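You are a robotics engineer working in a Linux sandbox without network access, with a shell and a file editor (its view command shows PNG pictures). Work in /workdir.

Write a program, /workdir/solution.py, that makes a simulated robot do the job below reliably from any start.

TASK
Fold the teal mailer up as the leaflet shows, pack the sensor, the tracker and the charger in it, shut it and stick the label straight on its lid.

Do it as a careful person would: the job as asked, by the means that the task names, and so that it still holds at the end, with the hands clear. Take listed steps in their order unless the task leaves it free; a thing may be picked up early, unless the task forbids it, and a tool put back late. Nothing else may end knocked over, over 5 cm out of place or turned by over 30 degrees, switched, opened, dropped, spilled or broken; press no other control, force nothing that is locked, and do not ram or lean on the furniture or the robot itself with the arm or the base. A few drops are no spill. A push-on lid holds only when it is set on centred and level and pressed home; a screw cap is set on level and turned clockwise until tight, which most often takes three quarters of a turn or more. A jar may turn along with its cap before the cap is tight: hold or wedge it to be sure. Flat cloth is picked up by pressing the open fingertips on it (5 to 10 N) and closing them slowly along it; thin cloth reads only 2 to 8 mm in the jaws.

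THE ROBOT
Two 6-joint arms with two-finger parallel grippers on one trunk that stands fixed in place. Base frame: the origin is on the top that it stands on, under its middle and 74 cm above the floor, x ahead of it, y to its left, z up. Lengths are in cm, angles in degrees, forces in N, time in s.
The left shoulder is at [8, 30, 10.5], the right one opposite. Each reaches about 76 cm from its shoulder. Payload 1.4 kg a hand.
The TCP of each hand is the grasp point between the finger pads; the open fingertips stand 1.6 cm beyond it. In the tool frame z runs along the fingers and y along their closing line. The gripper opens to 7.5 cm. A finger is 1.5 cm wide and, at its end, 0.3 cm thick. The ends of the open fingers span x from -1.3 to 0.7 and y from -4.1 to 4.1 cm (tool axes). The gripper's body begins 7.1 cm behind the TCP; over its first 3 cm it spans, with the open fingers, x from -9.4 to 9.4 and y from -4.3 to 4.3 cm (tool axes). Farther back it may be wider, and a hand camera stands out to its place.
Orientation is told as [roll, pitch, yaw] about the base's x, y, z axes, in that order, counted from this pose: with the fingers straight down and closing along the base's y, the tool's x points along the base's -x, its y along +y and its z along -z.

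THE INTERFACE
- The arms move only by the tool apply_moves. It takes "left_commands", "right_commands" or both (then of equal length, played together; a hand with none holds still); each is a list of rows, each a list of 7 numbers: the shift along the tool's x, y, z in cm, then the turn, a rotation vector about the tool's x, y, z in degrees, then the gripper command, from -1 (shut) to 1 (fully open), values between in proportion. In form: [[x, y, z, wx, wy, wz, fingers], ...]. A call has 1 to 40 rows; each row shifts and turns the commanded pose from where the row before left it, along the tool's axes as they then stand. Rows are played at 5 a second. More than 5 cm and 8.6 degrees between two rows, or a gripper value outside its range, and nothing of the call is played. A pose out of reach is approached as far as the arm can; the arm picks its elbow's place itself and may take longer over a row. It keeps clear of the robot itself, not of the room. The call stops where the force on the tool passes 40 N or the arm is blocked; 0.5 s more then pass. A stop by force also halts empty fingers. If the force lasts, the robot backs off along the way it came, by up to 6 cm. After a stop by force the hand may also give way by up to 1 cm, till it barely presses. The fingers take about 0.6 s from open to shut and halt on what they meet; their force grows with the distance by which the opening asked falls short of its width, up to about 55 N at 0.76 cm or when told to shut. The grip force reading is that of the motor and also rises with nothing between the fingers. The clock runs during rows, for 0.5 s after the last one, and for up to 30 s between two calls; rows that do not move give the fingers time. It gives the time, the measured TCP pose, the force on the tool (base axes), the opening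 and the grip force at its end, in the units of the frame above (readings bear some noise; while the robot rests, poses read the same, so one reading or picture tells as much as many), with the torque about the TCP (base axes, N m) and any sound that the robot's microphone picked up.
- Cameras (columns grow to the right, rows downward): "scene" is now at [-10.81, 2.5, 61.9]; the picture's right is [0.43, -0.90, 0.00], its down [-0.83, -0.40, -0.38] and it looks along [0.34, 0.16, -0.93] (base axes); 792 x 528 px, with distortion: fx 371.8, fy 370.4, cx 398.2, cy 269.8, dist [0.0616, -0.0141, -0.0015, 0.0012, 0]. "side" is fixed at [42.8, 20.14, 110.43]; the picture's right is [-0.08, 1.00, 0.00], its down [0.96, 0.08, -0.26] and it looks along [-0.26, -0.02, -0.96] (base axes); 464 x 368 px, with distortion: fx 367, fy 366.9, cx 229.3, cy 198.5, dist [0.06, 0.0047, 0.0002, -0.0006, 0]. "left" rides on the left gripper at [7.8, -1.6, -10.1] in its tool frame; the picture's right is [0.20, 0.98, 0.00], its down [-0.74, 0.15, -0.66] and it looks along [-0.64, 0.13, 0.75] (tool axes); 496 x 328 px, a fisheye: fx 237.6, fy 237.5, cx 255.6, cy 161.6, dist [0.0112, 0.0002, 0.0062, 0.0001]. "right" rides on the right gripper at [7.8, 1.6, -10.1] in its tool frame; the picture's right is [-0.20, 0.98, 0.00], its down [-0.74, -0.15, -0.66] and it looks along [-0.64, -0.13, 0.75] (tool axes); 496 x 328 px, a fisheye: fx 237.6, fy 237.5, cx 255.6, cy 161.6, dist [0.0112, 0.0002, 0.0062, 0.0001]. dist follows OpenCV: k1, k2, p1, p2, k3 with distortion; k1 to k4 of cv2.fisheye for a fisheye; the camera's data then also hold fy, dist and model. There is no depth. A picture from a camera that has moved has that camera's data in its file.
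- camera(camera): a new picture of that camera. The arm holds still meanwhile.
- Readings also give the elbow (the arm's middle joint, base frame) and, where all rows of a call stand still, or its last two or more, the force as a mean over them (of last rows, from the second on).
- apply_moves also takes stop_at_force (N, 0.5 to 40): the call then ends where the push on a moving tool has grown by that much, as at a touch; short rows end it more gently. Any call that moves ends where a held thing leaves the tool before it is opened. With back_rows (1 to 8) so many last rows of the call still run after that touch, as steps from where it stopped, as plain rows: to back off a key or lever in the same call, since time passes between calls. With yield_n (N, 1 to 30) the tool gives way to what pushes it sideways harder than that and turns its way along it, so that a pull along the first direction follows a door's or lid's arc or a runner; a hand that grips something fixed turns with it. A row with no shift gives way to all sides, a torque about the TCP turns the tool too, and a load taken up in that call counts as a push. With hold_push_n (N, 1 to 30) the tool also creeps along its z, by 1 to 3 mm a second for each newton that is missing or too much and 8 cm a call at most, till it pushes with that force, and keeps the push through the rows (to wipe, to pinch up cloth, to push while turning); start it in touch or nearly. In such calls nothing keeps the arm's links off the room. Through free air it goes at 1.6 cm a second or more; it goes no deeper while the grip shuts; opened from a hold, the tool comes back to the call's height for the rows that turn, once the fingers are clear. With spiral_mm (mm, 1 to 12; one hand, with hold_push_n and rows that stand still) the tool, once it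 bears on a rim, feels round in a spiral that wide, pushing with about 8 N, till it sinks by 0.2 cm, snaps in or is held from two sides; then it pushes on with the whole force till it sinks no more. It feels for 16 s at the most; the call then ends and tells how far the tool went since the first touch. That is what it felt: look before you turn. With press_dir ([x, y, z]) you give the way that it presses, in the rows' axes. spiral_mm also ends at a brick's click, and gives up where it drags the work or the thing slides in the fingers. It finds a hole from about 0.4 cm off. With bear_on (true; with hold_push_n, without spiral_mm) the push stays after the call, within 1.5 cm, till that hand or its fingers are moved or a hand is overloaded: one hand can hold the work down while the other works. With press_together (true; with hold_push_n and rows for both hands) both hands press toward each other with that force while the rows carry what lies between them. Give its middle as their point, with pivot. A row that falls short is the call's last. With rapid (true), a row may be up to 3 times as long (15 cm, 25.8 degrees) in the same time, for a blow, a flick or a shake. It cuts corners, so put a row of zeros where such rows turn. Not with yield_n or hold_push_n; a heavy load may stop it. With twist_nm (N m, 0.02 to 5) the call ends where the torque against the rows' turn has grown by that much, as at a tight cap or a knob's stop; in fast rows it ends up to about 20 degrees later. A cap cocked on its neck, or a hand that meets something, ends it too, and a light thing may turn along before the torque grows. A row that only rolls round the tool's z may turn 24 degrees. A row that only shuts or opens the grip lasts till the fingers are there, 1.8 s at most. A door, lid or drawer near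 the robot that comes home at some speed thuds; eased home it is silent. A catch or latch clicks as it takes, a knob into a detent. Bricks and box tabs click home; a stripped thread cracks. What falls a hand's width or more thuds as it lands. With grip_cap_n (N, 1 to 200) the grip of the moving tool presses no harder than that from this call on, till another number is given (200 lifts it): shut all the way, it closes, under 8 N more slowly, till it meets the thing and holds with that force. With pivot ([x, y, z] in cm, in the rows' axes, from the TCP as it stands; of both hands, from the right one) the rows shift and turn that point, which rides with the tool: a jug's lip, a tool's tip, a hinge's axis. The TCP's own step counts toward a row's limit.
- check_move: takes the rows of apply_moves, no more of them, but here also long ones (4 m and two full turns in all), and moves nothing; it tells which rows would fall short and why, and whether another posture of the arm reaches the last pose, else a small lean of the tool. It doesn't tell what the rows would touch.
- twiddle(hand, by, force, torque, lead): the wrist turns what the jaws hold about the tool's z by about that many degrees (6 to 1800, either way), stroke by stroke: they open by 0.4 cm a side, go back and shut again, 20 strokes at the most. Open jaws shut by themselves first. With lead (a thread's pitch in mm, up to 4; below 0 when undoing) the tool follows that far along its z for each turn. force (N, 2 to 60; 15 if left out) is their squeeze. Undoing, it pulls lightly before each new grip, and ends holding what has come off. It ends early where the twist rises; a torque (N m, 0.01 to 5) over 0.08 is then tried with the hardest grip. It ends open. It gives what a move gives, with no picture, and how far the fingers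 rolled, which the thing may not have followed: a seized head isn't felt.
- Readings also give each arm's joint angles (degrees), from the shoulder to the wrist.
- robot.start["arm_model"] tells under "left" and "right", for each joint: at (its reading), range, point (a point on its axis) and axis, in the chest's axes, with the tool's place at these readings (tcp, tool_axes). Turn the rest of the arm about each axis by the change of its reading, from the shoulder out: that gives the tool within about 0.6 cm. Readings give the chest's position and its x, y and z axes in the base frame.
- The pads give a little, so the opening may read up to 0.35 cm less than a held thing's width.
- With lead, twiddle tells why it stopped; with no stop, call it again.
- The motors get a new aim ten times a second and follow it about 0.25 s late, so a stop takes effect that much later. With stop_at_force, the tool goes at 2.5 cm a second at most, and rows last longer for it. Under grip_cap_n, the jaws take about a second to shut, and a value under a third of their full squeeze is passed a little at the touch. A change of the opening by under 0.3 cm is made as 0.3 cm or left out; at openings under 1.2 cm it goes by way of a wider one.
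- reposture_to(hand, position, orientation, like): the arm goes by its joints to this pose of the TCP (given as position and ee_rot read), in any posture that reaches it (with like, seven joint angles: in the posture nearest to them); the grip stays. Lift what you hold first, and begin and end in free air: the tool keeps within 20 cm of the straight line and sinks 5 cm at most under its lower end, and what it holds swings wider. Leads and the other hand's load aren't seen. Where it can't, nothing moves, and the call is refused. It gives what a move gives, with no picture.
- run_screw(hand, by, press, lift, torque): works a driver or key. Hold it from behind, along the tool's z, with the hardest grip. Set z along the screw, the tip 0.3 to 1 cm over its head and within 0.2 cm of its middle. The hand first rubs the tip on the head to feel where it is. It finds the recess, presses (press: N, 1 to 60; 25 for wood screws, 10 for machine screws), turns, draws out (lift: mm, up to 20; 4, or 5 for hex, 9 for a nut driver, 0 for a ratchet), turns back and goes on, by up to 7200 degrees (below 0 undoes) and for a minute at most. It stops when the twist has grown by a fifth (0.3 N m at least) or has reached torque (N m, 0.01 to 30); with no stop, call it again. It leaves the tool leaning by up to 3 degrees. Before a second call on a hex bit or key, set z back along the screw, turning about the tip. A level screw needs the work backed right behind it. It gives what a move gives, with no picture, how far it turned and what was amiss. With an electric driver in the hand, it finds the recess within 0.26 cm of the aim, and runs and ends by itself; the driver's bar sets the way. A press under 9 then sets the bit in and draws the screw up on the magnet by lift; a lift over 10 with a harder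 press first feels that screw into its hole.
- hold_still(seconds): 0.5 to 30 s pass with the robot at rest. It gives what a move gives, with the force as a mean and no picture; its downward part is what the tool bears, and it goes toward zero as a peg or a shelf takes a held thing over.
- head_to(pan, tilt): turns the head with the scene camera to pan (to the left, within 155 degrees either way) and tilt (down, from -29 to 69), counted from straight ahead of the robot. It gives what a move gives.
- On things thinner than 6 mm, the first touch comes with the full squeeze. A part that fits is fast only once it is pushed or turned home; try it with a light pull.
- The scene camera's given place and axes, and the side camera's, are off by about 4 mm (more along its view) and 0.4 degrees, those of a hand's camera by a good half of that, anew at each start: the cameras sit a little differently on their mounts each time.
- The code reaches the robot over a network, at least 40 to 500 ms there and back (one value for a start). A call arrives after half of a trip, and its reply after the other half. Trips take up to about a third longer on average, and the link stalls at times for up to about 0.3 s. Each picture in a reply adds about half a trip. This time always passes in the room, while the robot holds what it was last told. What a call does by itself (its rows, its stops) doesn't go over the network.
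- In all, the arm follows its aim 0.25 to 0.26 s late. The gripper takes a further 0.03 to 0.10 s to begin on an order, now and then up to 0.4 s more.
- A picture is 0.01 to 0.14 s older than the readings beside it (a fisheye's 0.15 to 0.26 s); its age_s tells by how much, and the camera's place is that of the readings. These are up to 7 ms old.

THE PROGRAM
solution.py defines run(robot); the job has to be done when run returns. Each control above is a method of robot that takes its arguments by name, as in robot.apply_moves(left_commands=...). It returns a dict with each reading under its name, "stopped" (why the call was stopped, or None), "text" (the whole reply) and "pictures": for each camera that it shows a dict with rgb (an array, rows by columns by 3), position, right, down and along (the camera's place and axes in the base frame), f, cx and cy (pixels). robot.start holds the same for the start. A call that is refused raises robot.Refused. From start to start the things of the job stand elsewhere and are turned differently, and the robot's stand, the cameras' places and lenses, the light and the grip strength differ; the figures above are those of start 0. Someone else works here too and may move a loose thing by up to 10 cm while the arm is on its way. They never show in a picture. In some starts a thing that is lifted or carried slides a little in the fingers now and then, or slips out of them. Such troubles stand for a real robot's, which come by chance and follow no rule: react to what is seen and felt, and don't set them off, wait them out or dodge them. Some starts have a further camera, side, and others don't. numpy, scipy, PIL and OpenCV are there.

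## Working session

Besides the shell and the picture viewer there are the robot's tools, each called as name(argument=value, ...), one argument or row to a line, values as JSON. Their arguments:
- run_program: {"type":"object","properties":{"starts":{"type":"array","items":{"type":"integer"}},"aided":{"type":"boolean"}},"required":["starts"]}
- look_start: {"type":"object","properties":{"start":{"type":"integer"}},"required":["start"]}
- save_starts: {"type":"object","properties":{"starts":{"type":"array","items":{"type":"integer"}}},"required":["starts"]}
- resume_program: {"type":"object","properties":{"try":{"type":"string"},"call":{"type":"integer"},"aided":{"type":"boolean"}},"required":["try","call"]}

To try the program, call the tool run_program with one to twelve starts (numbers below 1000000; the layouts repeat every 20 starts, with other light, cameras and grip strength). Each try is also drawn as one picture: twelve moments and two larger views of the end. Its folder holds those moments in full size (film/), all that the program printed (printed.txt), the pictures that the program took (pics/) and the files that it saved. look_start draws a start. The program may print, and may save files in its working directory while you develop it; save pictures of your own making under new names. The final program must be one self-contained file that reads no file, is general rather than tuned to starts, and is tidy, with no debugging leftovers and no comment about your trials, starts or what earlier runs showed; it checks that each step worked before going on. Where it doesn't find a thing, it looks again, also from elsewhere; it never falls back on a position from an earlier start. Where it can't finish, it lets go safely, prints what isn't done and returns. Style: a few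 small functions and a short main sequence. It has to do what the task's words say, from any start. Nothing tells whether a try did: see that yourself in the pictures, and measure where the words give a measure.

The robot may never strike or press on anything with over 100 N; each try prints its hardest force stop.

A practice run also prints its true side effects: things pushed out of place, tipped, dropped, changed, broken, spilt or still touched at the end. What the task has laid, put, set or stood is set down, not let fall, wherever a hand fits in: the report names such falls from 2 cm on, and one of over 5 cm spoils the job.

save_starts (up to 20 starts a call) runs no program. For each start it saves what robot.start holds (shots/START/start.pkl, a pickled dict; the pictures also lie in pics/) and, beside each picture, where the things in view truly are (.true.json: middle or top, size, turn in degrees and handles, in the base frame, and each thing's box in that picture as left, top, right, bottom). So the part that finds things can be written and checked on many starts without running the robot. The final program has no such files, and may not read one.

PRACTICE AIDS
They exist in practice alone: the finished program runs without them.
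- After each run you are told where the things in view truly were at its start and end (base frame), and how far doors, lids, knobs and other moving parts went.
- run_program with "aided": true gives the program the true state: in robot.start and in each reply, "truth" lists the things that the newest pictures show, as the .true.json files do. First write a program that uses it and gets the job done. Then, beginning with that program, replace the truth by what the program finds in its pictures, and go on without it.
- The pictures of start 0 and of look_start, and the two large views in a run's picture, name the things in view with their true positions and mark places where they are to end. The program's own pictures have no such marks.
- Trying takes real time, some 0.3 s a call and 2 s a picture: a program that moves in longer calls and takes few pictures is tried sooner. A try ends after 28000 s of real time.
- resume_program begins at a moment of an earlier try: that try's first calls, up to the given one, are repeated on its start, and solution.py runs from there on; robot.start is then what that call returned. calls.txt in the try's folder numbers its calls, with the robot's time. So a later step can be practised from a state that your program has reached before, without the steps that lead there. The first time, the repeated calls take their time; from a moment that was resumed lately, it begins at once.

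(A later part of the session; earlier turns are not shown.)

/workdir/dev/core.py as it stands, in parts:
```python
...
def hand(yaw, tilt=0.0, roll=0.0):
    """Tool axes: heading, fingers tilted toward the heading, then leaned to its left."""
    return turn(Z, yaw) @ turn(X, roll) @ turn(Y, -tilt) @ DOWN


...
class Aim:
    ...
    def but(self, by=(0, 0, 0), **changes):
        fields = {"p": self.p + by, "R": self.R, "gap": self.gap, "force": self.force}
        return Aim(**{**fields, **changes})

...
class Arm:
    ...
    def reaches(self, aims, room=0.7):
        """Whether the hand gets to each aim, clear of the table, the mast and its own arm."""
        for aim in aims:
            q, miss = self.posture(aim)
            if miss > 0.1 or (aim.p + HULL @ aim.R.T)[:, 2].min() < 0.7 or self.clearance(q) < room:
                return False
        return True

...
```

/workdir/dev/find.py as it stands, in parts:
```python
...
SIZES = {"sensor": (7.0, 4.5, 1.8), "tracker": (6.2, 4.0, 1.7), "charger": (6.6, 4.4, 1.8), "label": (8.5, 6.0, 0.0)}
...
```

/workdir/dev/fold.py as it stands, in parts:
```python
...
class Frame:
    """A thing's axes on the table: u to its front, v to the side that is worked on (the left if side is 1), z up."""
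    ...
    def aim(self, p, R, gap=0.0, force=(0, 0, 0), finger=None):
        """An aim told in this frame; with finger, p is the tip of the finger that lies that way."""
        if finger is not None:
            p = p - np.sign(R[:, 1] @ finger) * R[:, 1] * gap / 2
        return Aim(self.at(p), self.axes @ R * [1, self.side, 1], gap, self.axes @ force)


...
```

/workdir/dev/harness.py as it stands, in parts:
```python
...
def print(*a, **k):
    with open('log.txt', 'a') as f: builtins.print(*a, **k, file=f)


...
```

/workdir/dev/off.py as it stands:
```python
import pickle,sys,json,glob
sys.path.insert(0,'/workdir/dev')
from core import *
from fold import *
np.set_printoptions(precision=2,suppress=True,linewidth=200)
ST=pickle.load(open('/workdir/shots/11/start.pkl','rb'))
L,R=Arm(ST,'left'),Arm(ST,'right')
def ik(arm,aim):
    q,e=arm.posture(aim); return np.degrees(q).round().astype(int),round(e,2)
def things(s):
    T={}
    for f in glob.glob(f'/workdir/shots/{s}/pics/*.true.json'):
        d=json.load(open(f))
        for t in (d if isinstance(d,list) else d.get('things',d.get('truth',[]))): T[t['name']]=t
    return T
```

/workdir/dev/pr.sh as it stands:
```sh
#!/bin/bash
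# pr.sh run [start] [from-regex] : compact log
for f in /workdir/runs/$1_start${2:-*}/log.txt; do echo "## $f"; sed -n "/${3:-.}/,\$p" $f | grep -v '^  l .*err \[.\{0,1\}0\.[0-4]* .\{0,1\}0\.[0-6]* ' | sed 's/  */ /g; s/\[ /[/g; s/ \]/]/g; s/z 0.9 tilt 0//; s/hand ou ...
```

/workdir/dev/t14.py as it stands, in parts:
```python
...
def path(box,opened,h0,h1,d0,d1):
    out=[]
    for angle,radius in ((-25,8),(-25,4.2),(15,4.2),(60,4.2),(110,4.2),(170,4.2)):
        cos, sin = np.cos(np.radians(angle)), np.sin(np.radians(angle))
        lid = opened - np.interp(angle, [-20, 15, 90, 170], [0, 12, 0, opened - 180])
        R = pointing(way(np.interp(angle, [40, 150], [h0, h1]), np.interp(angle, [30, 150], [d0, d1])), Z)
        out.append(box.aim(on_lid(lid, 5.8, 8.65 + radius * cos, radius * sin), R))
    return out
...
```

```bash
cd /workdir; cp solution.py dev/old/sol043.py; dev/pr.sh 043 19 '== 1.2' | head -30; dev/pr.sh 043 11 '== 1.3' | head -24; dev/pr.sh 043 14 '== 1.3' | head -70
```

```text
## /workdir/runs/043_start19/log.txt
== 1.2 the tracker lies in the way call 58 t 124.3 cpu 17
 F 59 charger scene [7.6 -10.3 85.5] err [-0.1 -0.3 -0.5]  
 F 63 charger right None true [7.7, -10.0, 0.9] 86.0  
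 68 147.6 charger r aim [7.6 -10.3 0.5] err [-0. 0.8 0.4] [1. 0. -0.] F [1. -0. 3.] w 1.73
Starting this step again: the charger is not in the fingers.
 AGAIN 2 the charger lies in the way
 F 73 charger scene None true [6.2, -9.2, 3.3] -98.0 z 3.3 tilt 90 
 F 75 charger right None true [6.2, -9.2, 3.3] -98.0 z 3.3 tilt 90 
 F 77 charger right None true [6.2, -9.2, 3.3] -98.0 z 3.3 tilt 90 
 F 79 charger right None true [6.2, -9.2, 3.3] -98.0 z 3.3 tilt 90 
Starting this step again: the charger is not to be seen.
 AGAIN 3 the charger lies in the way
 F 82 charger scene None true [6.2, -9.2, 3.3] -98.0 z 3.3 tilt 90 
 F 84 charger right None true [6.2, -9.2, 3.3] -98.0 z 3.3 tilt 90 
 F 86 charger right None true [6.2, -9.2, 3.3] -98.0 z 3.3 tilt 90 
 F 88 charger right None true [6.2, -9.2, 3.3] -98.0 z 3.3 tilt 90 
Starting this step again: the charger is not to be seen.
 AGAIN 4 the charger lies in the way
 F 91 charger scene None true [6.2, -9.2, 3.3] -98.0 z 3.3 tilt 90 
 F 93 charger right None true [6.2, -9.2, 3.3] -98.0 z 3.3 tilt 90 
 F 95 charger right None true [6.2, -9.2, 3.3] -98.0 z 3.3 tilt 90 
 F 97 charger right None true [6.2, -9.2, 3.3] -98.0 z 3.3 tilt 90 
Starting this step again: the charger is not to be seen.
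 AGAIN 5 the charger lies in the way
 F 100 charger scene None true [6.2, -9.2, 3.3] -98.0 z 3.3 tilt 90 
 F 102 charger right None true [6.2, -9.2, 3.3] -98.0 z 3.3 tilt 90 
 F 104 charger right None true [6.2, -9.2, 3.3] -98.0 z 3.3 tilt 90 
 F 106 charger right None true [6.2, -9.2, 3.3] -98.0 z 3.3 tilt 90 
Starting this step again: the charger is not to be seen.
## /workdir/runs/043_start11/log.txt
== 1.3 the charger lies in the way call 125 t 213.0 cpu 33
 128 221.6 r aim [25.5 8. 0.3] err [-0.2 -0.6 0.2] [-0. 1. 1.] F [-2. -9. 4.] w 4.48
 ? IK left 0.5 [0. 44. 73. 81. 43. -82.]
 ? IK left 0.3 [8. 27. 95. 81. 52. -75.]
 141 243.1 l aim [2.3 2.3 4.6] is [1.7 3.4 3.2] rot 5 F [3. 0. 1.] w 0.0
 angle 147.0 r 4.8
 142 243.9 l aim [1.8 2. 4.3] is [0.4 3.7 2.8] rot 7 F [3. 1. 2.] w 0.0
 angle 157.0 r 5.7
 ? IK left 1.7 [1. 20. 89. 81. 43. -76.]
 ? IK left 0.7 [-8. 5. 94. 71. 89. -8.]
 L 147 260.3 [5.1, 0.8] [26.9 15. 4.3] err [0.1 -0.2 0.3] front -2/-0 fe+ -1/0 fe- -3/0?
 AGAIN 2 the front wall does not stand
 ? IK left 0.5 [0. 44. 72. 81. 43. -82.]
 ? IK left 0.3 [8. 27. 95. 81. 52. -75.]
 157 276.9 l aim [2.2 2.3 4.6] is [1.5 3.5 3.1] rot 5 F [4. 1. 1.] w 0.0
 angle 149.0 r 4.8
 ? IK left 1.7 [1. 20. 89. 81. 43. -76.]
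 ? IK left 0.7 [-8. 5. 94. 71. 89. -8.]
 L 162 293.0 [5.2, 0.9] [27. 15. 4.2] err [0.2 -0.3 0.2] front -2/0 fe+ -1/0 fe- -3/0?
 AGAIN 3 the front wall does not stand
 ? IK left 0.5 [0. 44. 72. 81. 43. -82.]
 ? IK left 0.3 [9. 26. 95. 81. 52. -75.]
 172 309.8 l aim [2.2 2.2 4.6] is [1.6 3.4 3.3] rot 5 F [1. -0. 1.] w 0.0
## /workdir/runs/043_start14/log.txt
== 1.3 the charger lies in the way call 76 t 131.4 cpu 22
 79 140.6 r aim [26.7 8.5 0.3] err [1.1 0.2 0.2] [-0. -1. 0.] F [-6. -8. 2.] w 4.46
 92 161.9 l aim [3.3 2.3 3.9] is [0.6 3.9 3.3] rot 11 F [4. -0. -1.] w 0.0
 angle 152.0 r 5.7
 L 97 179.1 [3.8, 1.0] [27. 16.9 17.6] err [-0. -0.1 -0.4] front -2/-0 fe+ -2/0 fe- -3/-0
 AGAIN 2 the front wall does not stand
 l 99 185.7 [0.8] [27. 16.9 17.7] err [-0. -0.1 -0.3]
 107 196.4 l aim [1.6 2.7 4.1] is [1.9 3.3 3.7] rot 2 F [10. 0. 8.] w 0.0
 angle 140.0 r 4.9
 108 197.2 l aim [1.2 2.5 3.7] is [1.7 3.3 3.4] rot 2 F [12. 1. 12.] w 0.0
 angle 145.0 r 4.9
 109 198.1 l aim [1.1 2.3 3.6] is [1.4 3.3 3.2] rot 3 F [12. 2. 13.] w 0.0
 angle 148.0 r 5.0
 L 114 215.4 [1.0] [26.9 16.9 17.6] err [0. -0.1 -0.4] front 90/88 fe+ -12/-13 fe- -13/-13
== 2.1 the front wall does not stand call 115 t 217.0 cpu 28
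grip right -3 [0. 0.5 -0.87] 7 7
 l 117 222.1 [1.1] [26.9 16.9 17.7] err [0. -0.1 -0.3]
 pinch 0.2
 L 122 237.6 [2.1] [30.2 -2. -100.3] err [-0.2 -0.2 -0.3] front 90/88 fe+ -6/-13 fe- -10/-13
 134 260.7 l aim [0.2 0.3 5.] is [-2.3 0.5 2.7] rot 7 F [-14. -8. 12.] w 0.0
 angle 148.0 r 3.9
 135 261.5 l aim [0.9 0.7 4.7] is [-2.1 0.5 2.3] rot 8 F [-16. -8. 18.] w 0.0
 angle 155.0 r 4.0
 136 262.3 l aim [1.1 1. 4.9] is [-1.9 0.5 2.1] rot 9 F [-16. -7. 18.] w 0.0
 angle 159.0 r 4.1
 137 263.1 l aim [1.1 1.2 5.] is [-1.8 0.5 1.9] rot 9 F [-14. -8. 18.] w 0.0
 angle 161.0 r 4.0
 L 142 280.6 [2.5] [29.8 -2.5 -99.3] err [-0.2 -0.1 -0.3] front 86/84 fe+ -7/-13 fe- -8/-13 back 83/81 lid -40/-38 be+ -35/-15? be- -20/-15
== 2.2 the back wall does not stand call 143 t 282.5 cpu 32
grip right 0 [0. 0.17 -0.98] 6 6
 pinch 0.23
 L 150 301.5 [2.8, 0.9] [32.4 -0.3 -1.7] err [-0.2 -0.1 0.3] front 89/88? fe+ -13/-13 fe- -14/-13 back 82/76? lid -46/-38? be+ -16/-11? be- -21/-13
 pinch 0.2
 157 325.5 l aim [28.3 6.2 4.2] err [1.1 -0.2 -0.4] [-1. 0. 2.] F [3. -5. 1.] w 0.2
 T 158 box [33. -0.2 -3.] z 0.2 tilt 0 back 91 lid -41 be+ 154 fe- -13 be- -13
 pinch 0.2
 165 358.5 l aim [37. 5.9 4.2] err [0.6 -0.3 0.2] [-1. 1. -0.] F [-7. 4. -1.] w 0.2
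 T 166 box [33.1 -0.1 -3.] z 0.2 tilt 0 front 90 back 81 fe+ 158 be+ 92 fe- -13 be- -13
 L 172 381.5 [1.3] [32.9 -0.2 -3.1] err [-0.1 -0.1 -0.1] front 89/88? fe+ 98/95? fe- -15/-13 back 86/81? lid -48/-41? be+ 94/92? be- -25/-13
== 3.1 an ear does not stay in call 173 t 383.2 cpu 37
grip right 0 [0. 0.17 -0.98] 1 1
 pinch 0.2
 L 180 397.8 [1.6] [32.4 0.2 -0.7] err [-0.2 -0.1 0.3] front 89/88? fe+ 100/95? fe- -14/-13 back 85/77? lid -52/-40? be+ 95/92? be- -26/-13
 pinch 0.2
 187 421.6 r aim [28. -6.1 4.2] err [0.6 -0.3 0.3] [-2. -1. -1.] F [3. 3. 0.] w 0.2
 T 188 box [32.9 0.3 0.] z 0.6 tilt 1 back 88 lid -41 outer+ -2 inner+ 2 fe+ 95 be+ 92 be- 154
 pinch 0.2
 195 454.7 r aim [36.7 -6.2 4.2] err [0.5 -0.3 0.9] [-1. -0. 0.] F [-6. -5. -2.] w 0.2
 T 196 box [32.9 0.2 0.] z 0.3 tilt 1 front 92 back 81 fe+ 95 be+ 92 fe- 157 be- 93
 L 202 477.8 [1.9] [32.8 0.1 0.3] err [-0.2 -0.1 0.3] front 89/88? fe+ 98/95? fe- 98/94? back 89/81? lid -52/-41? be+ 97/92 be- 95/93
== 3.2 an ear does not stay in call 203 t 479.6 cpu 41
grip right 0 [0. 0.17 -0.98] 1 1
 pinch 0.23
 L 210 494.2 [2.3] [32.5 0. -0.5] err [-0.1 -0.1 -0.5] front 89/88? fe+ 98/95? fe- 98/94 back 85/76? lid -51/-39? be+ 97/92? be- 95/93
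 ! 231 524.5 stopped: stopped in row 5 (left hand): the held thing left the tool; the commanded pose is now the 
 ! 233 528.3 stopped: stopped in row 6 (left hand): the held thing left the tool; the commanded pose is now the 
 234 529.3 l aim [-1.9 9.5 2.4] is [-1.4 9.7 2.4] rot 3 F [1. 3. 22.] w 0.82
 T 235 box [31.9 0.4 2.] z 0.2 tilt 0 front 88 back 80 outer+ 90 top+ 57 inner+ 122 fe+ 90 be+ 90 fe- 94 be- 93
 239 535.0 l aim [-1.9 9.5 2.4] is [-2.3 9.8 2.8] rot 1 F [3. 2. 29.] w 0.89
 T 240 box [32. 0.4 2.] z 0.2 tilt 0 front 88 back 81 outer+ 90 top+ 60 inner+ 120 fe+ 90 be+ 90 fe- 94 be- 93
 244 540.8 l aim [-1.9 9.5 2.4] is [-3. 9.8 0.7] rot 3 F [0. 0. 14.] w 1.02
 T 245 box [32. 0.5 2.] z 0.2 tilt 0 front 88 back 81 outer+ 90 top+ 60 inner+ 120 fe+ 90 be+ 90 fe- 94 be- 93
 249 547.4 l aim [-1.9 9.5 2.4] is [-2.7 10. 3.1] rot 1 F [2. 0. 30.] w 0.86
 T 250 box [32.3 0.5 0.] z 0.2 tilt 0 front 88 back 81 outer+ 90 top+ 60 inner+ 120 fe+ 90 be+ 90 fe- 94 be- 93
 ! 254 553.1 stopped: stopped in row 8 (left hand): the held thing left the tool; the commanded pose is now the 
 255 553.9 l aim [-1.9 9.5 2.4] is [-2.9 10. 0.1] rot 3 F [-1. 0. 4.] w 0.92
 T 256 box [32.4 0.5 0.] z 0.2 tilt 0 front 88 back 81 outer+ 90 top+ 60 inner+ 120 fe+ 90 be+ 90 fe- 94 be- 93
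 260 560.9 l aim [-1.9 9.5 2.4] is [-2.6 10.1 3.] rot 1 F [2. -1. 30.] w 0.82
 T 261 box [32.5 0.5 -1.] z 0.2 tilt 0 front 88 back 81 outer+ 90 top+ 59 inner+ 120 fe+ 90 be+ 90 fe- 94 be- 93
```

```bash
cd /workdir; for s in 5 1; do dev/pr.sh 043 $s '== 1.3' | grep -v 'pinch\|held thing\|grip \|? IK' | sed '/== 4.2/q' | sed 's/ err \[[^]]*\]//; s/z 0.2 tilt 0//; s/aim \[[^]]*\]//' | grep -v '^ [0-9]* [0-9.]* [lr] *\[.*w 0.[12]' | cut -c1-150; done
```

```text
## /workdir/runs/043_start5/log.txt
== 1.3 the charger lies in the way call 78 t 138.3 cpu 22
 l 80 143.2 [0.6] [20.9 20.8 -0.5]
 81 148.6 r  [-0. -1. -0.] F [1. 8. 6.] w 4.52
 l 84 154.2 [1.2] [26.8 13.2 4.1]
 94 169.8 l  is [2. 3.3 3.7] rot 3 F [10. -0. 8.] w 0.0
 angle 140.0 r 4.8
 95 170.6 l  is [1.8 3.3 3.5] rot 2 F [12. 1. 11.] w 0.0
 angle 143.0 r 4.8
 96 171.3 l  is [1.6 3.3 3.2] rot 3 F [13. 2. 14.] w 0.0
 angle 147.0 r 4.9
 97 172.1 l  is [1.4 3.3 3.1] rot 3 F [12. 2. 13.] w 0.0
 angle 150.0 r 4.9
 L 102 188.1 [1.0] [26.8 13.3 4.3] front 90/88 fe+ -16/-15 fe- -17/-15
== 2.1 the front wall does not stand call 103 t 189.7 cpu 26
 l 105 194.4 [1.0] [26.8 13.3 4.4]
 L 110 208.5 [1.2] [30.8 -2.6 -100.7] front 91/88 fe+ -10/-15 fe- -12/-15
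 AGAIN 2 the mailer could not be put in place
 L 117 223.7 [1.1] [29.8 -2.4 -101.3] front 90/88 fe+ -11/-15 fe- -9/-15
 129 245.8 l  is [-2.4 0.8 2.8] rot 7 F [-16. -6. 13.] w 0.0
 angle 145.0 r 3.9
 130 246.8 l  is [-2.2 0.8 2.4] rot 8 F [-18. -6. 18.] w 0.0
 angle 153.0 r 3.9
 131 247.5 l  is [-2. 0.8 2.2] rot 8 F [-18. -4. 18.] w 0.0
 angle 157.0 r 4.0
 132 248.3 l  is [-2. 0.8 2.] rot 9 F [-16. -4. 16.] w 0.0
 angle 159.0 r 4.0
 133 249.1 l  is [-1.8 0.8 1.9] rot 9 F [-13. -3. 16.] w 0.0
 angle 161.0 r 4.0
 L 138 266.4 [0.8] [29.8 -2.7 -102.3] front 82/80 fe+ -9/-15 fe- -11/-15 back 87/87 lid -44/-44 be+ -35/-39? be- -39/-39
== 2.2 the back wall does not stand call 139 t 268.0 cpu 31
 L 146 286.5 [1.5] [33.3 -1.1 -0.7] front 89/88? fe+ -15/-15? fe- -17/-15 back 93/84? lid -56/-44? be+ -34/-30? be- -40/-36
 AGAIN 2 the mailer could not be put in place
 L 153 301.2 [2.8, 2.7, 2.2] [33. 0.1 -0.8] front 89/88? fe+ -17/-15 fe- -17/-15 back 94/82? lid -62/-44? be+ -34/-31 be- -37/-35?
 T 161 box [33.3 0.4 -2.]  back 91 lid -44 be+ 153 fe- -15 be- -35
 T 169 box [33.4 0.4 -3.]  front 90 back 85 fe+ 158 be+ 92 fe- -15 be- -35
 L 175 381.4 [2.8, 2.3] [33.6 0.1 -2.7] front 90/89? fe+ 99/95? fe- -17/-15 back 97/85? lid -60/-44? be+ 90/92 be- -40/-35?
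== 3.1 an ear does not stay in call 176 t 383.9 cpu 39
 L 183 398.1 [2.8, 2.8, 3.3, 2.3] [33.1 -0.2 -0.8] front 90/89? fe+ 97/95? fe- -17/-15 back 93/83? lid -58/-44? be+ 91/92? be- -39/-34
 T 191 box [33.3 0.1 0.]  back 89 lid -43 fe+ 95 be+ 92 be- 154
 T 199 box [33.4 0.1 0.]  front 91 back 84 inner+ 2 fe+ 95 be+ 92 fe- 157 be- 93
 L 205 479.6 [1.8] [33.5 -0.3 0.2] front 90/89? fe+ 99/95? fe- 98/95? back 95/84? lid -58/-43? be+ 91/92 be- 90/93
== 3.2 an ear does not stay in call 206 t 481.4 cpu 46
 L 213 495.4 [3.9, 3.9, 3.9, 3.0] [33. 0. -0.9] front 90/89? fe+ 98/95 fe- 99/95? back 93/82? lid -59/-43? be+ 94/92 be- 91/93?
 l 215 503.2 [2.8, 2.8, 2.8, 2.8] [33. 0. -0.9]
   (+1 more)
 237 532.4 l  is [-1.6 9.8 1.9] rot 2 F [-3. 5. 17.] w 0.88
 T 238 box [32.4 0.6 2.]  front 89 back 86 outer+ 90 top+ 74 inner+ 106 fe+ 90 be+ 90 fe- 95 be- 93
 ! 242 538.1 heard: click, click
 242 538.1 l  is [-2.8 9.8 1.5] rot 2 F [1. 2. 17.] w 1.02
 T 243 box [32.4 0.5 1.]  front 88 back 87 outer+ 90 top+ 84 inner+ 96 fe+ 90 be+ 90 fe- 95 be- 93
 247 544.1 l  is [-2.8 9.8 0.6] rot 2 F [-1. -0. 11.] w 1.05
 T 248 box [32.4 0.5 1.]  front 88 back 88 outer+ 90 top+ 89 inner+ 91 fe+ 90 be+ 90 fe- 95 be- 92
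 L 254 554.1 [1.0] [32.4 0.2 2.] front 89/88? fe+ 98/90 fe- 99/95? back 91/88? lid -52/-43? be+ 92/90 be- 92/92? outer+ 90/90 top+ 87/88 inner+ 91/92
== 4.1 a side wall has not locked call 255 t 555.9 cpu 54
 l 257 560.1 [3.4, 3.4, 3.3, 3.3] [32.8 0.1 1.2]
 278 589.0 r  is [-0.9 9.8 0.5] rot 1 F [-0. 1. 4.] w 0.85
 T 279 box [32.2 -0.1 0.]  outer- 90 top- 84 inner- 96 fe- 90 be- 90
 283 595.4 r  is [-1.5 9.9 3.6] rot 1 F [2. -1. 30.] w 0.88
 T 284 box [32.2 0. 0.]  outer- 90 top- 84 inner- 96 fe- 90 be- 90
 L 290 605.1 [0.5] [32.3 -0.3 0.8] fe- 98/90? lid -46/-45? be- 91/90 outer- 90/90 top- 87/84 inner- 91/96?
== 4.2 a side wall has not locked call 291 t 606.7 cpu 57
## /workdir/runs/043_start1/log.txt
== 1.3 the charger lies in the way call 90 t 157.2 cpu 26
 l 92 162.0 [0.5] [21.6 13.6 24.1]
 93 167.1 r  [-1. -1. -1.] F [-6. -8. 3.] w 4.54
 l 96 172.8 [1.6] [28.5 20.8 38.2]
 106 191.2 l  is [2. 3.1 3.9] rot 2 F [10. -2. 8.] w 0.0
 angle 138.0 r 4.9
 107 192.1 l  is [1.6 3.2 3.5] rot 2 F [10. -1. 11.] w 0.0
 angle 144.0 r 5.0
 108 192.9 l  is [1.5 3.2 3.2] rot 2 F [10. 1. 12.] w 0.0
 angle 148.0 r 4.9
 L 113 211.4 [1.3] [28.6 20.8 38.2] front 92/90 fe+ -29/-28 fe- -29/-28
== 2.1 the front wall does not stand call 114 t 213.1 cpu 29
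 L 122 239.6 [1.5] [32.7 1.6 -81.5] front 90/88 fe+ -25/-28? fe- -28/-28
 AGAIN 2 the mailer could not be put in place
 L 129 255.8 [1.9] [29.6 -2.3 -100.2] front 91/90 fe+ -24/-28 fe- -27/-28
 141 279.0 l  is [-2.5 0.9 3.] rot 6 F [-15. -3. 13.] w 0.0
 angle 143.0 r 4.0
 142 279.9 l  is [-2.3 1. 2.5] rot 7 F [-19. -3. 19.] w 0.0
 angle 150.0 r 3.9
 143 280.7 l  is [-2.1 1. 2.3] rot 8 F [-19. -2. 18.] w 0.0
 angle 155.0 r 4.0
 144 281.5 l  is [-1.9 1. 2.1] rot 9 F [-17. -2. 16.] w 0.0
 angle 158.0 r 4.0
 145 282.4 l  is [-1.7 1. 1.7] rot 10 F [-13. -0. 13.] w 0.0
 angle 164.0 r 4.1
 L 150 300.0 [1.9] [29.6 -2.9 -101.6] front 81/80 fe+ -14/-28 fe- -28/-28 back 88/88 lid -44/-45 be+ -35/-72? be- -41/-40
== 2.2 the back wall does not stand call 151 t 301.8 cpu 35
 L 158 320.7 [1.5] [32.5 -0.9 -1.5] front 92/90? fe+ -30/-28? fe- -31/-28 back 93/85? lid -56/-45? be+ -34/-31? be- -38/-36
 l 160 325.7 [1.4] [32.5 -0.9 -1.4]
 T 166 box [33.3 -0.5 -4.] z 0.3 tilt 1 back 89 lid -45 be+ 152 fe- -28 be- -36
 T 174 box [33.3 -0.5 -4.]  front 91 back 85 fe+ 159 be+ 91 fe- -28 be- -36
 L 180 401.9 [2.4] [33.4 -0.8 -4.1] front 92/91? fe+ 101/96? fe- -32/-28 back 98/85? lid -62/-45? be+ 90/91? be- -42/-36
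== 3.1 an ear does not stay in call 181 t 403.7 cpu 39
 l 183 407.9 [2.1] [33.4 -0.8 -4.1]
 L 188 418.2 [3.8, 2.5, 3.8, 2.0] [32.2 -0.1 -0.9] front 92/91? fe+ 98/96? fe- -32/-28 back 91/82? lid -57/-45? be+ 91/91 be- -41/-36?
 l 190 425.4 [1.6] [32.2 -0.1 -0.8]
 T 196 box [32.5 0.3 0.]  back 87 lid -45 outer+ -2 fe+ 96 be+ 91 be- 154
 T 204 box [32.5 0.2 0.] z 0.3 tilt 0 front 92 back 85 inner+ 2 fe+ 96 be+ 91 fe- 157 be- 93
 L 210 501.9 [1.7] [32.5 -0.2 -0.2] front 92/91? fe+ 101/96 fe- 98/94? back 96/85? lid -59/-45? be+ 92/91 be- 90/93?
== 3.2 an ear does not stay in call 211 t 503.7 cpu 46
 l 213 508.0 [1.6] [32.5 -0.2 -0.1]
 234 536.0 l  is [-1.7 9.8 3.4] rot 1 F [4. 1. 30.] w 1.18
 T 235 box [32.3 0.2 1.]  front 91 back 86 outer+ 90 top+ 71 inner+ 102 fe+ 93 be+ 92 fe- 94 be- 93
 239 542.7 l  is [-2. 9.8 3.9] rot 1 F [4. 0. 32.] w 1.12
 T 240 box [32.3 0.2 1.]  front 91 back 86 outer+ 90 top+ 71 inner+ 101 fe+ 93 be+ 92 fe- 94 be- 93
 244 548.4 l  is [-2.2 9.8 3.7] rot 1 F [3. 1. 31.] w 1.18
 T 245 box [32.3 0.2 1.]  front 90 back 86 outer+ 90 top+ 72 inner+ 100 fe+ 91 be+ 91 fe- 94 be- 93
 249 554.0 l  is [-2.3 9.8 3.8] rot 0 F [5. 2. 32.] w 1.12
 T 250 box [32.3 0.2 1.]  front 90 back 86 outer+ 90 top+ 71 inner+ 101 fe+ 93 be+ 92 fe- 94 be- 92
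 254 559.7 l  is [-2.6 9.8 3.8] rot 0 F [3. 1. 32.] w 1.18
 T 255 box [32.3 0.3 1.]  back 85 outer+ 90 top+ 72 inner+ 100 fe+ 93 be+ 92 fe- 94 be- 92
 259 566.0 l  is [-2.9 9.9 3.6] rot 2 F [2. -1. 31.] w 1.06
 T 260 box [32.3 0.3 1.]  back 85 outer+ 90 top+ 69 inner+ 106 fe+ 92 be+ 91 fe- 94 be- 92
 L 266 576.6 [1.6] [32. -0.1 1.9] front 88/90? fe+ 99/90 fe- 99/94? back 94/85? lid -55/-45? be+ 92/90 be- 91/92? outer+ 91/90 top+ 86/70 inner+ 90/10
 AGAIN 2 a side wall has not locked
 ! 276 594.1 heard: click, click
 276 594.1 l  is [-0.5 9.9 1.1] rot 2 F [1. -2. 14.] w 0.95
 T 277 box [32.4 0.3 1.]  front 90 back 86 outer+ 90 top+ 88 inner+ 92 fe+ 90 be+ 90 fe- 94 be- 92
 281 600.4 l  is [-1. 9.9 3.5] rot 2 F [1. 0. 30.] w 0.9
 T 282 box [32.4 0.3 1.]  back 86 outer+ 90 top+ 85 inner+ 95 fe+ 90 be+ 90 fe- 94 be- 92
 L 288 610.5 [2.4] [32.2 -0. 1.8] front 89/90? fe+ 98/90 fe- 99/94? back 95/88? lid -54/-45? be+ 91/90 be- 91/92? outer+ 91/90 top+ 87/84 inner+ 91/95
== 4.1 a side wall has not locked call 289 t 612.4 cpu 51
 l 291 616.7 [18.7, 18.7, 18.5, 18.7] [33.4 -0.3 -0.7]
 ! 313 646.0 heard: click, click
 313 646.0 r  is [-0.7 9.5 0.1] rot 1 F [0. -2. 11.] w 0.95
 T 314 box [32.3 0.2 1.]  outer- 90 top- 86 inner- 94 fe- 90 be- 90
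 318 652.7 r  is [-1.1 9.5 3.3] rot 0 F [3. -0. 30.] w 0.9
 T 319 box [32.3 0.1 1.]  outer- 90 top- 86 inner- 94 fe- 90 be- 90
 L 325 662.9 [0.7] [32.3 -0.3 1.3] fe- 98/90? lid -45/-44? be- 91/90 outer- 91/90 top- 87/86 inner- 91/94?
== 4.2 a side wall has not locked call 326 t 664.7 cpu 54
```

```bash
cd /workdir; ls runs/043_start19/pics | grep png | sed -n '15,32p' | tr '\n' ' '; python3 - <<'EOF'
import sys; sys.path.insert(0,'dev')
from off import *
from find import SIZES
def ways(name,skews,tilts,rolls):
    w=[(abs(skew)+abs(tilt-20)/3+abs(roll),skew,flip,tilt,roll) for skew in skews for flip in (0,180) for tilt in tilts for roll in rolls]
    return sorted(w)
for s in range(20):
    T=things(s); out=[]
    for n in ('sensor','tracker','charger'):
        f=Frame(*T[n]['centre'][:2],T[n]['yaw'])
        g=next((w for w in ways(n,(0,12,-12,22,-22,30,-30,38,-38),(20,10,0,-10,-20,30),(0,10,-10)) if R.reaches([a:=f.aim((0,0,.5),hand(w[1]+w[2],w[3],w[4])),a.but(by=7*Z)],1.5)),None)
        if g is None or g[0]>0: out.append((n,np.round([f.x,f.y,f.yaw]).astype(int).tolist(),g and g[1:]))
    if out: print(s,*out)
EOF
```

```text
021_scene.png 023_scene.png 027_right.png 046_scene.png 047_scene.png 049_scene.png 053_right.png 071_scene.png 072_scene.png 074_scene.png 079_right.png 090_scene.png 091_scene.png 093_right.png 096_right.png 098_right.png 101_scene.png 102_scene.png 0 ('tracker', [16, -15, 64], (0, 0, 0, 0)) ('charger', [8, -13, 76], (0, 0, -10, 0))
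1 ('tracker', [13, -17, 92], (0, 0, -20, 0)) ('charger', [6, -15, 102], (12, 0, -10, 10))
2 ('tracker', [14, -18, 56], (0, 0, -20, 0)) ('charger', [2, -13, 132], (12, 0, 30, 0))
3 ('tracker', [12, -13, 77], (0, 0, 0, 0)) ('charger', [2, -14, 102], (-30, 0, 20, 0))
4 ('tracker', [14, -14, 80], (0, 0, 0, 0)) ('charger', [4, -9, 90], (-12, 0, 30, 10))
5 ('charger', [3, -13, 123], (12, 0, 20, 10))
6 ('charger', [4, -13, 77], (0, 0, 20, -10))
7 ('tracker', [15, -15, 79], (0, 0, -10, 0)) ('charger', [1, -12, 131], (12, 0, 30, 0))
8 ('tracker', [14, -15, 48], (0, 0, 0, 0))
9 ('tracker', [18, -16, 77], (0, 0, 0, 0)) ('charger', [3, -14, 117], (30, 0, 20, 0))
10 ('charger', [4, -11, 114], (12, 0, 20, 10))
11 ('tracker', [13, -20, 118], (0, 0, -20, 0)) ('charger', [1, -14, 87], (-12, 0, 20, 0))
12 ('tracker', [13, -16, 87], (0, 0, -20, 0)) ('charger', [3, -10, 64], (0, 0, 20, 10))
13 ('charger', [5, -14, 108], (12, 0, 0, 10))
14 ('charger', [8, -15, 119], (12, 0, 20, 0))
15 ('charger', [7, -8, 101], (0, 0, 20, 10))
16 ('tracker', [17, -16, 87], (0, 0, 0, 0))
17 ('tracker', [12, -10, 80], (0, 0, 10, 0)) ('charger', [4, -15, 74], (0, 0, 20, -10))
19 ('charger', [8, -10, 86], (-12, 0, 10, 0))
```

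```bash
cd /workdir; ls; wc -l dev/*.py; cat dev/build.sh
```

```text
dev
pics
runs
shots
solution.py
start0
view
   371 dev/core.py
    11 dev/data.py
    22 dev/dbg.py
     2 dev/ed.py
    25 dev/exp.py
    14 dev/f1.py
    13 dev/f2.py
    24 dev/f3.py
    22 dev/f4.py
    39 dev/fd.py
   187 dev/find.py
    40 dev/flat.py
    73 dev/fold.py
    50 dev/g1.py
    22 dev/g2.py
    46 dev/g3.py
    44 dev/g4.py
    42 dev/geo.py
   182 dev/harness.py
   122 dev/job.py
    35 dev/kin.py
    68 dev/kinjob.py
   110 dev/label.py
    73 dev/lib0.py
    94 dev/lid.py
    19 dev/main.py
    22 dev/mj.py
   167 dev/mock.py
    17 dev/montage.py
    15 dev/mt.py
    15 dev/off.py
   109 dev/pack.py
   162 dev/see.py
   231 dev/steps.py
    19 dev/sysid.py
    20 dev/t1.py
    13 dev/t10.py
    23 dev/t11.py
    31 dev/t12.py
     8 dev/t13.py
    30 dev/t14.py
    20 dev/t15.py
     7 dev/t16.py
     8 dev/t17.py
    15 dev/t18.py
     8 dev/t19.py
    16 dev/t2.py
    15 dev/t20.py
     3 dev/t21.py
     5 dev/t22.py
    17 dev/t23.py
    30 dev/t24.py
    13 dev/t25.py
    31 dev/t26.py
    20 dev/t27.py
     8 dev/t28.py
     8 dev/t29.py
    24 dev/t3.py
    21 dev/t30.py
    20 dev/t4.py
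    14 dev/t5.py
     7 dev/t6.py
    12 dev/t7.py
     6 dev/t8.py
    20 dev/t9.py
    23 dev/tc.py
     9 dev/te.py
    30 dev/tm.py
    19 dev/tv.py
    12 dev/v1.py
    14 dev/v2.py
     4 dev/v3.py
     7 dev/v4.py
  3098 total
#!/bin/bash
# build.sh [final | extra python line]
cd /workdir/dev
python3 - "$@" <<'PY'
import re, sys
mods = 'core see fold find job steps lid pack label main'.split()
parts = [re.sub(r'^from (%s) import \*\n' % '|'.join(mods), '', open(m + '.py').read(), flags=re.M) for m in mods]
arg = sys.argv[1] if len(sys.argv) > 1 else ''
if arg == 'final':
    parts = [''.join(l for l in p.splitlines(True) if not l.rstrip().endswith('# DEV')) for p in parts]
    text = '\n\n\n'.join(p.strip('\n') for p in parts) + '\n'
else:
    text = '\n\n\n'.join(p.strip('\n') for p in parts) + '\n' + open('harness.py').read() + arg + '\n'
open('../solution.py', 'w').write(text)
PY
cd ..; python3 -B -c "import solution"; wc -l solution.py
```

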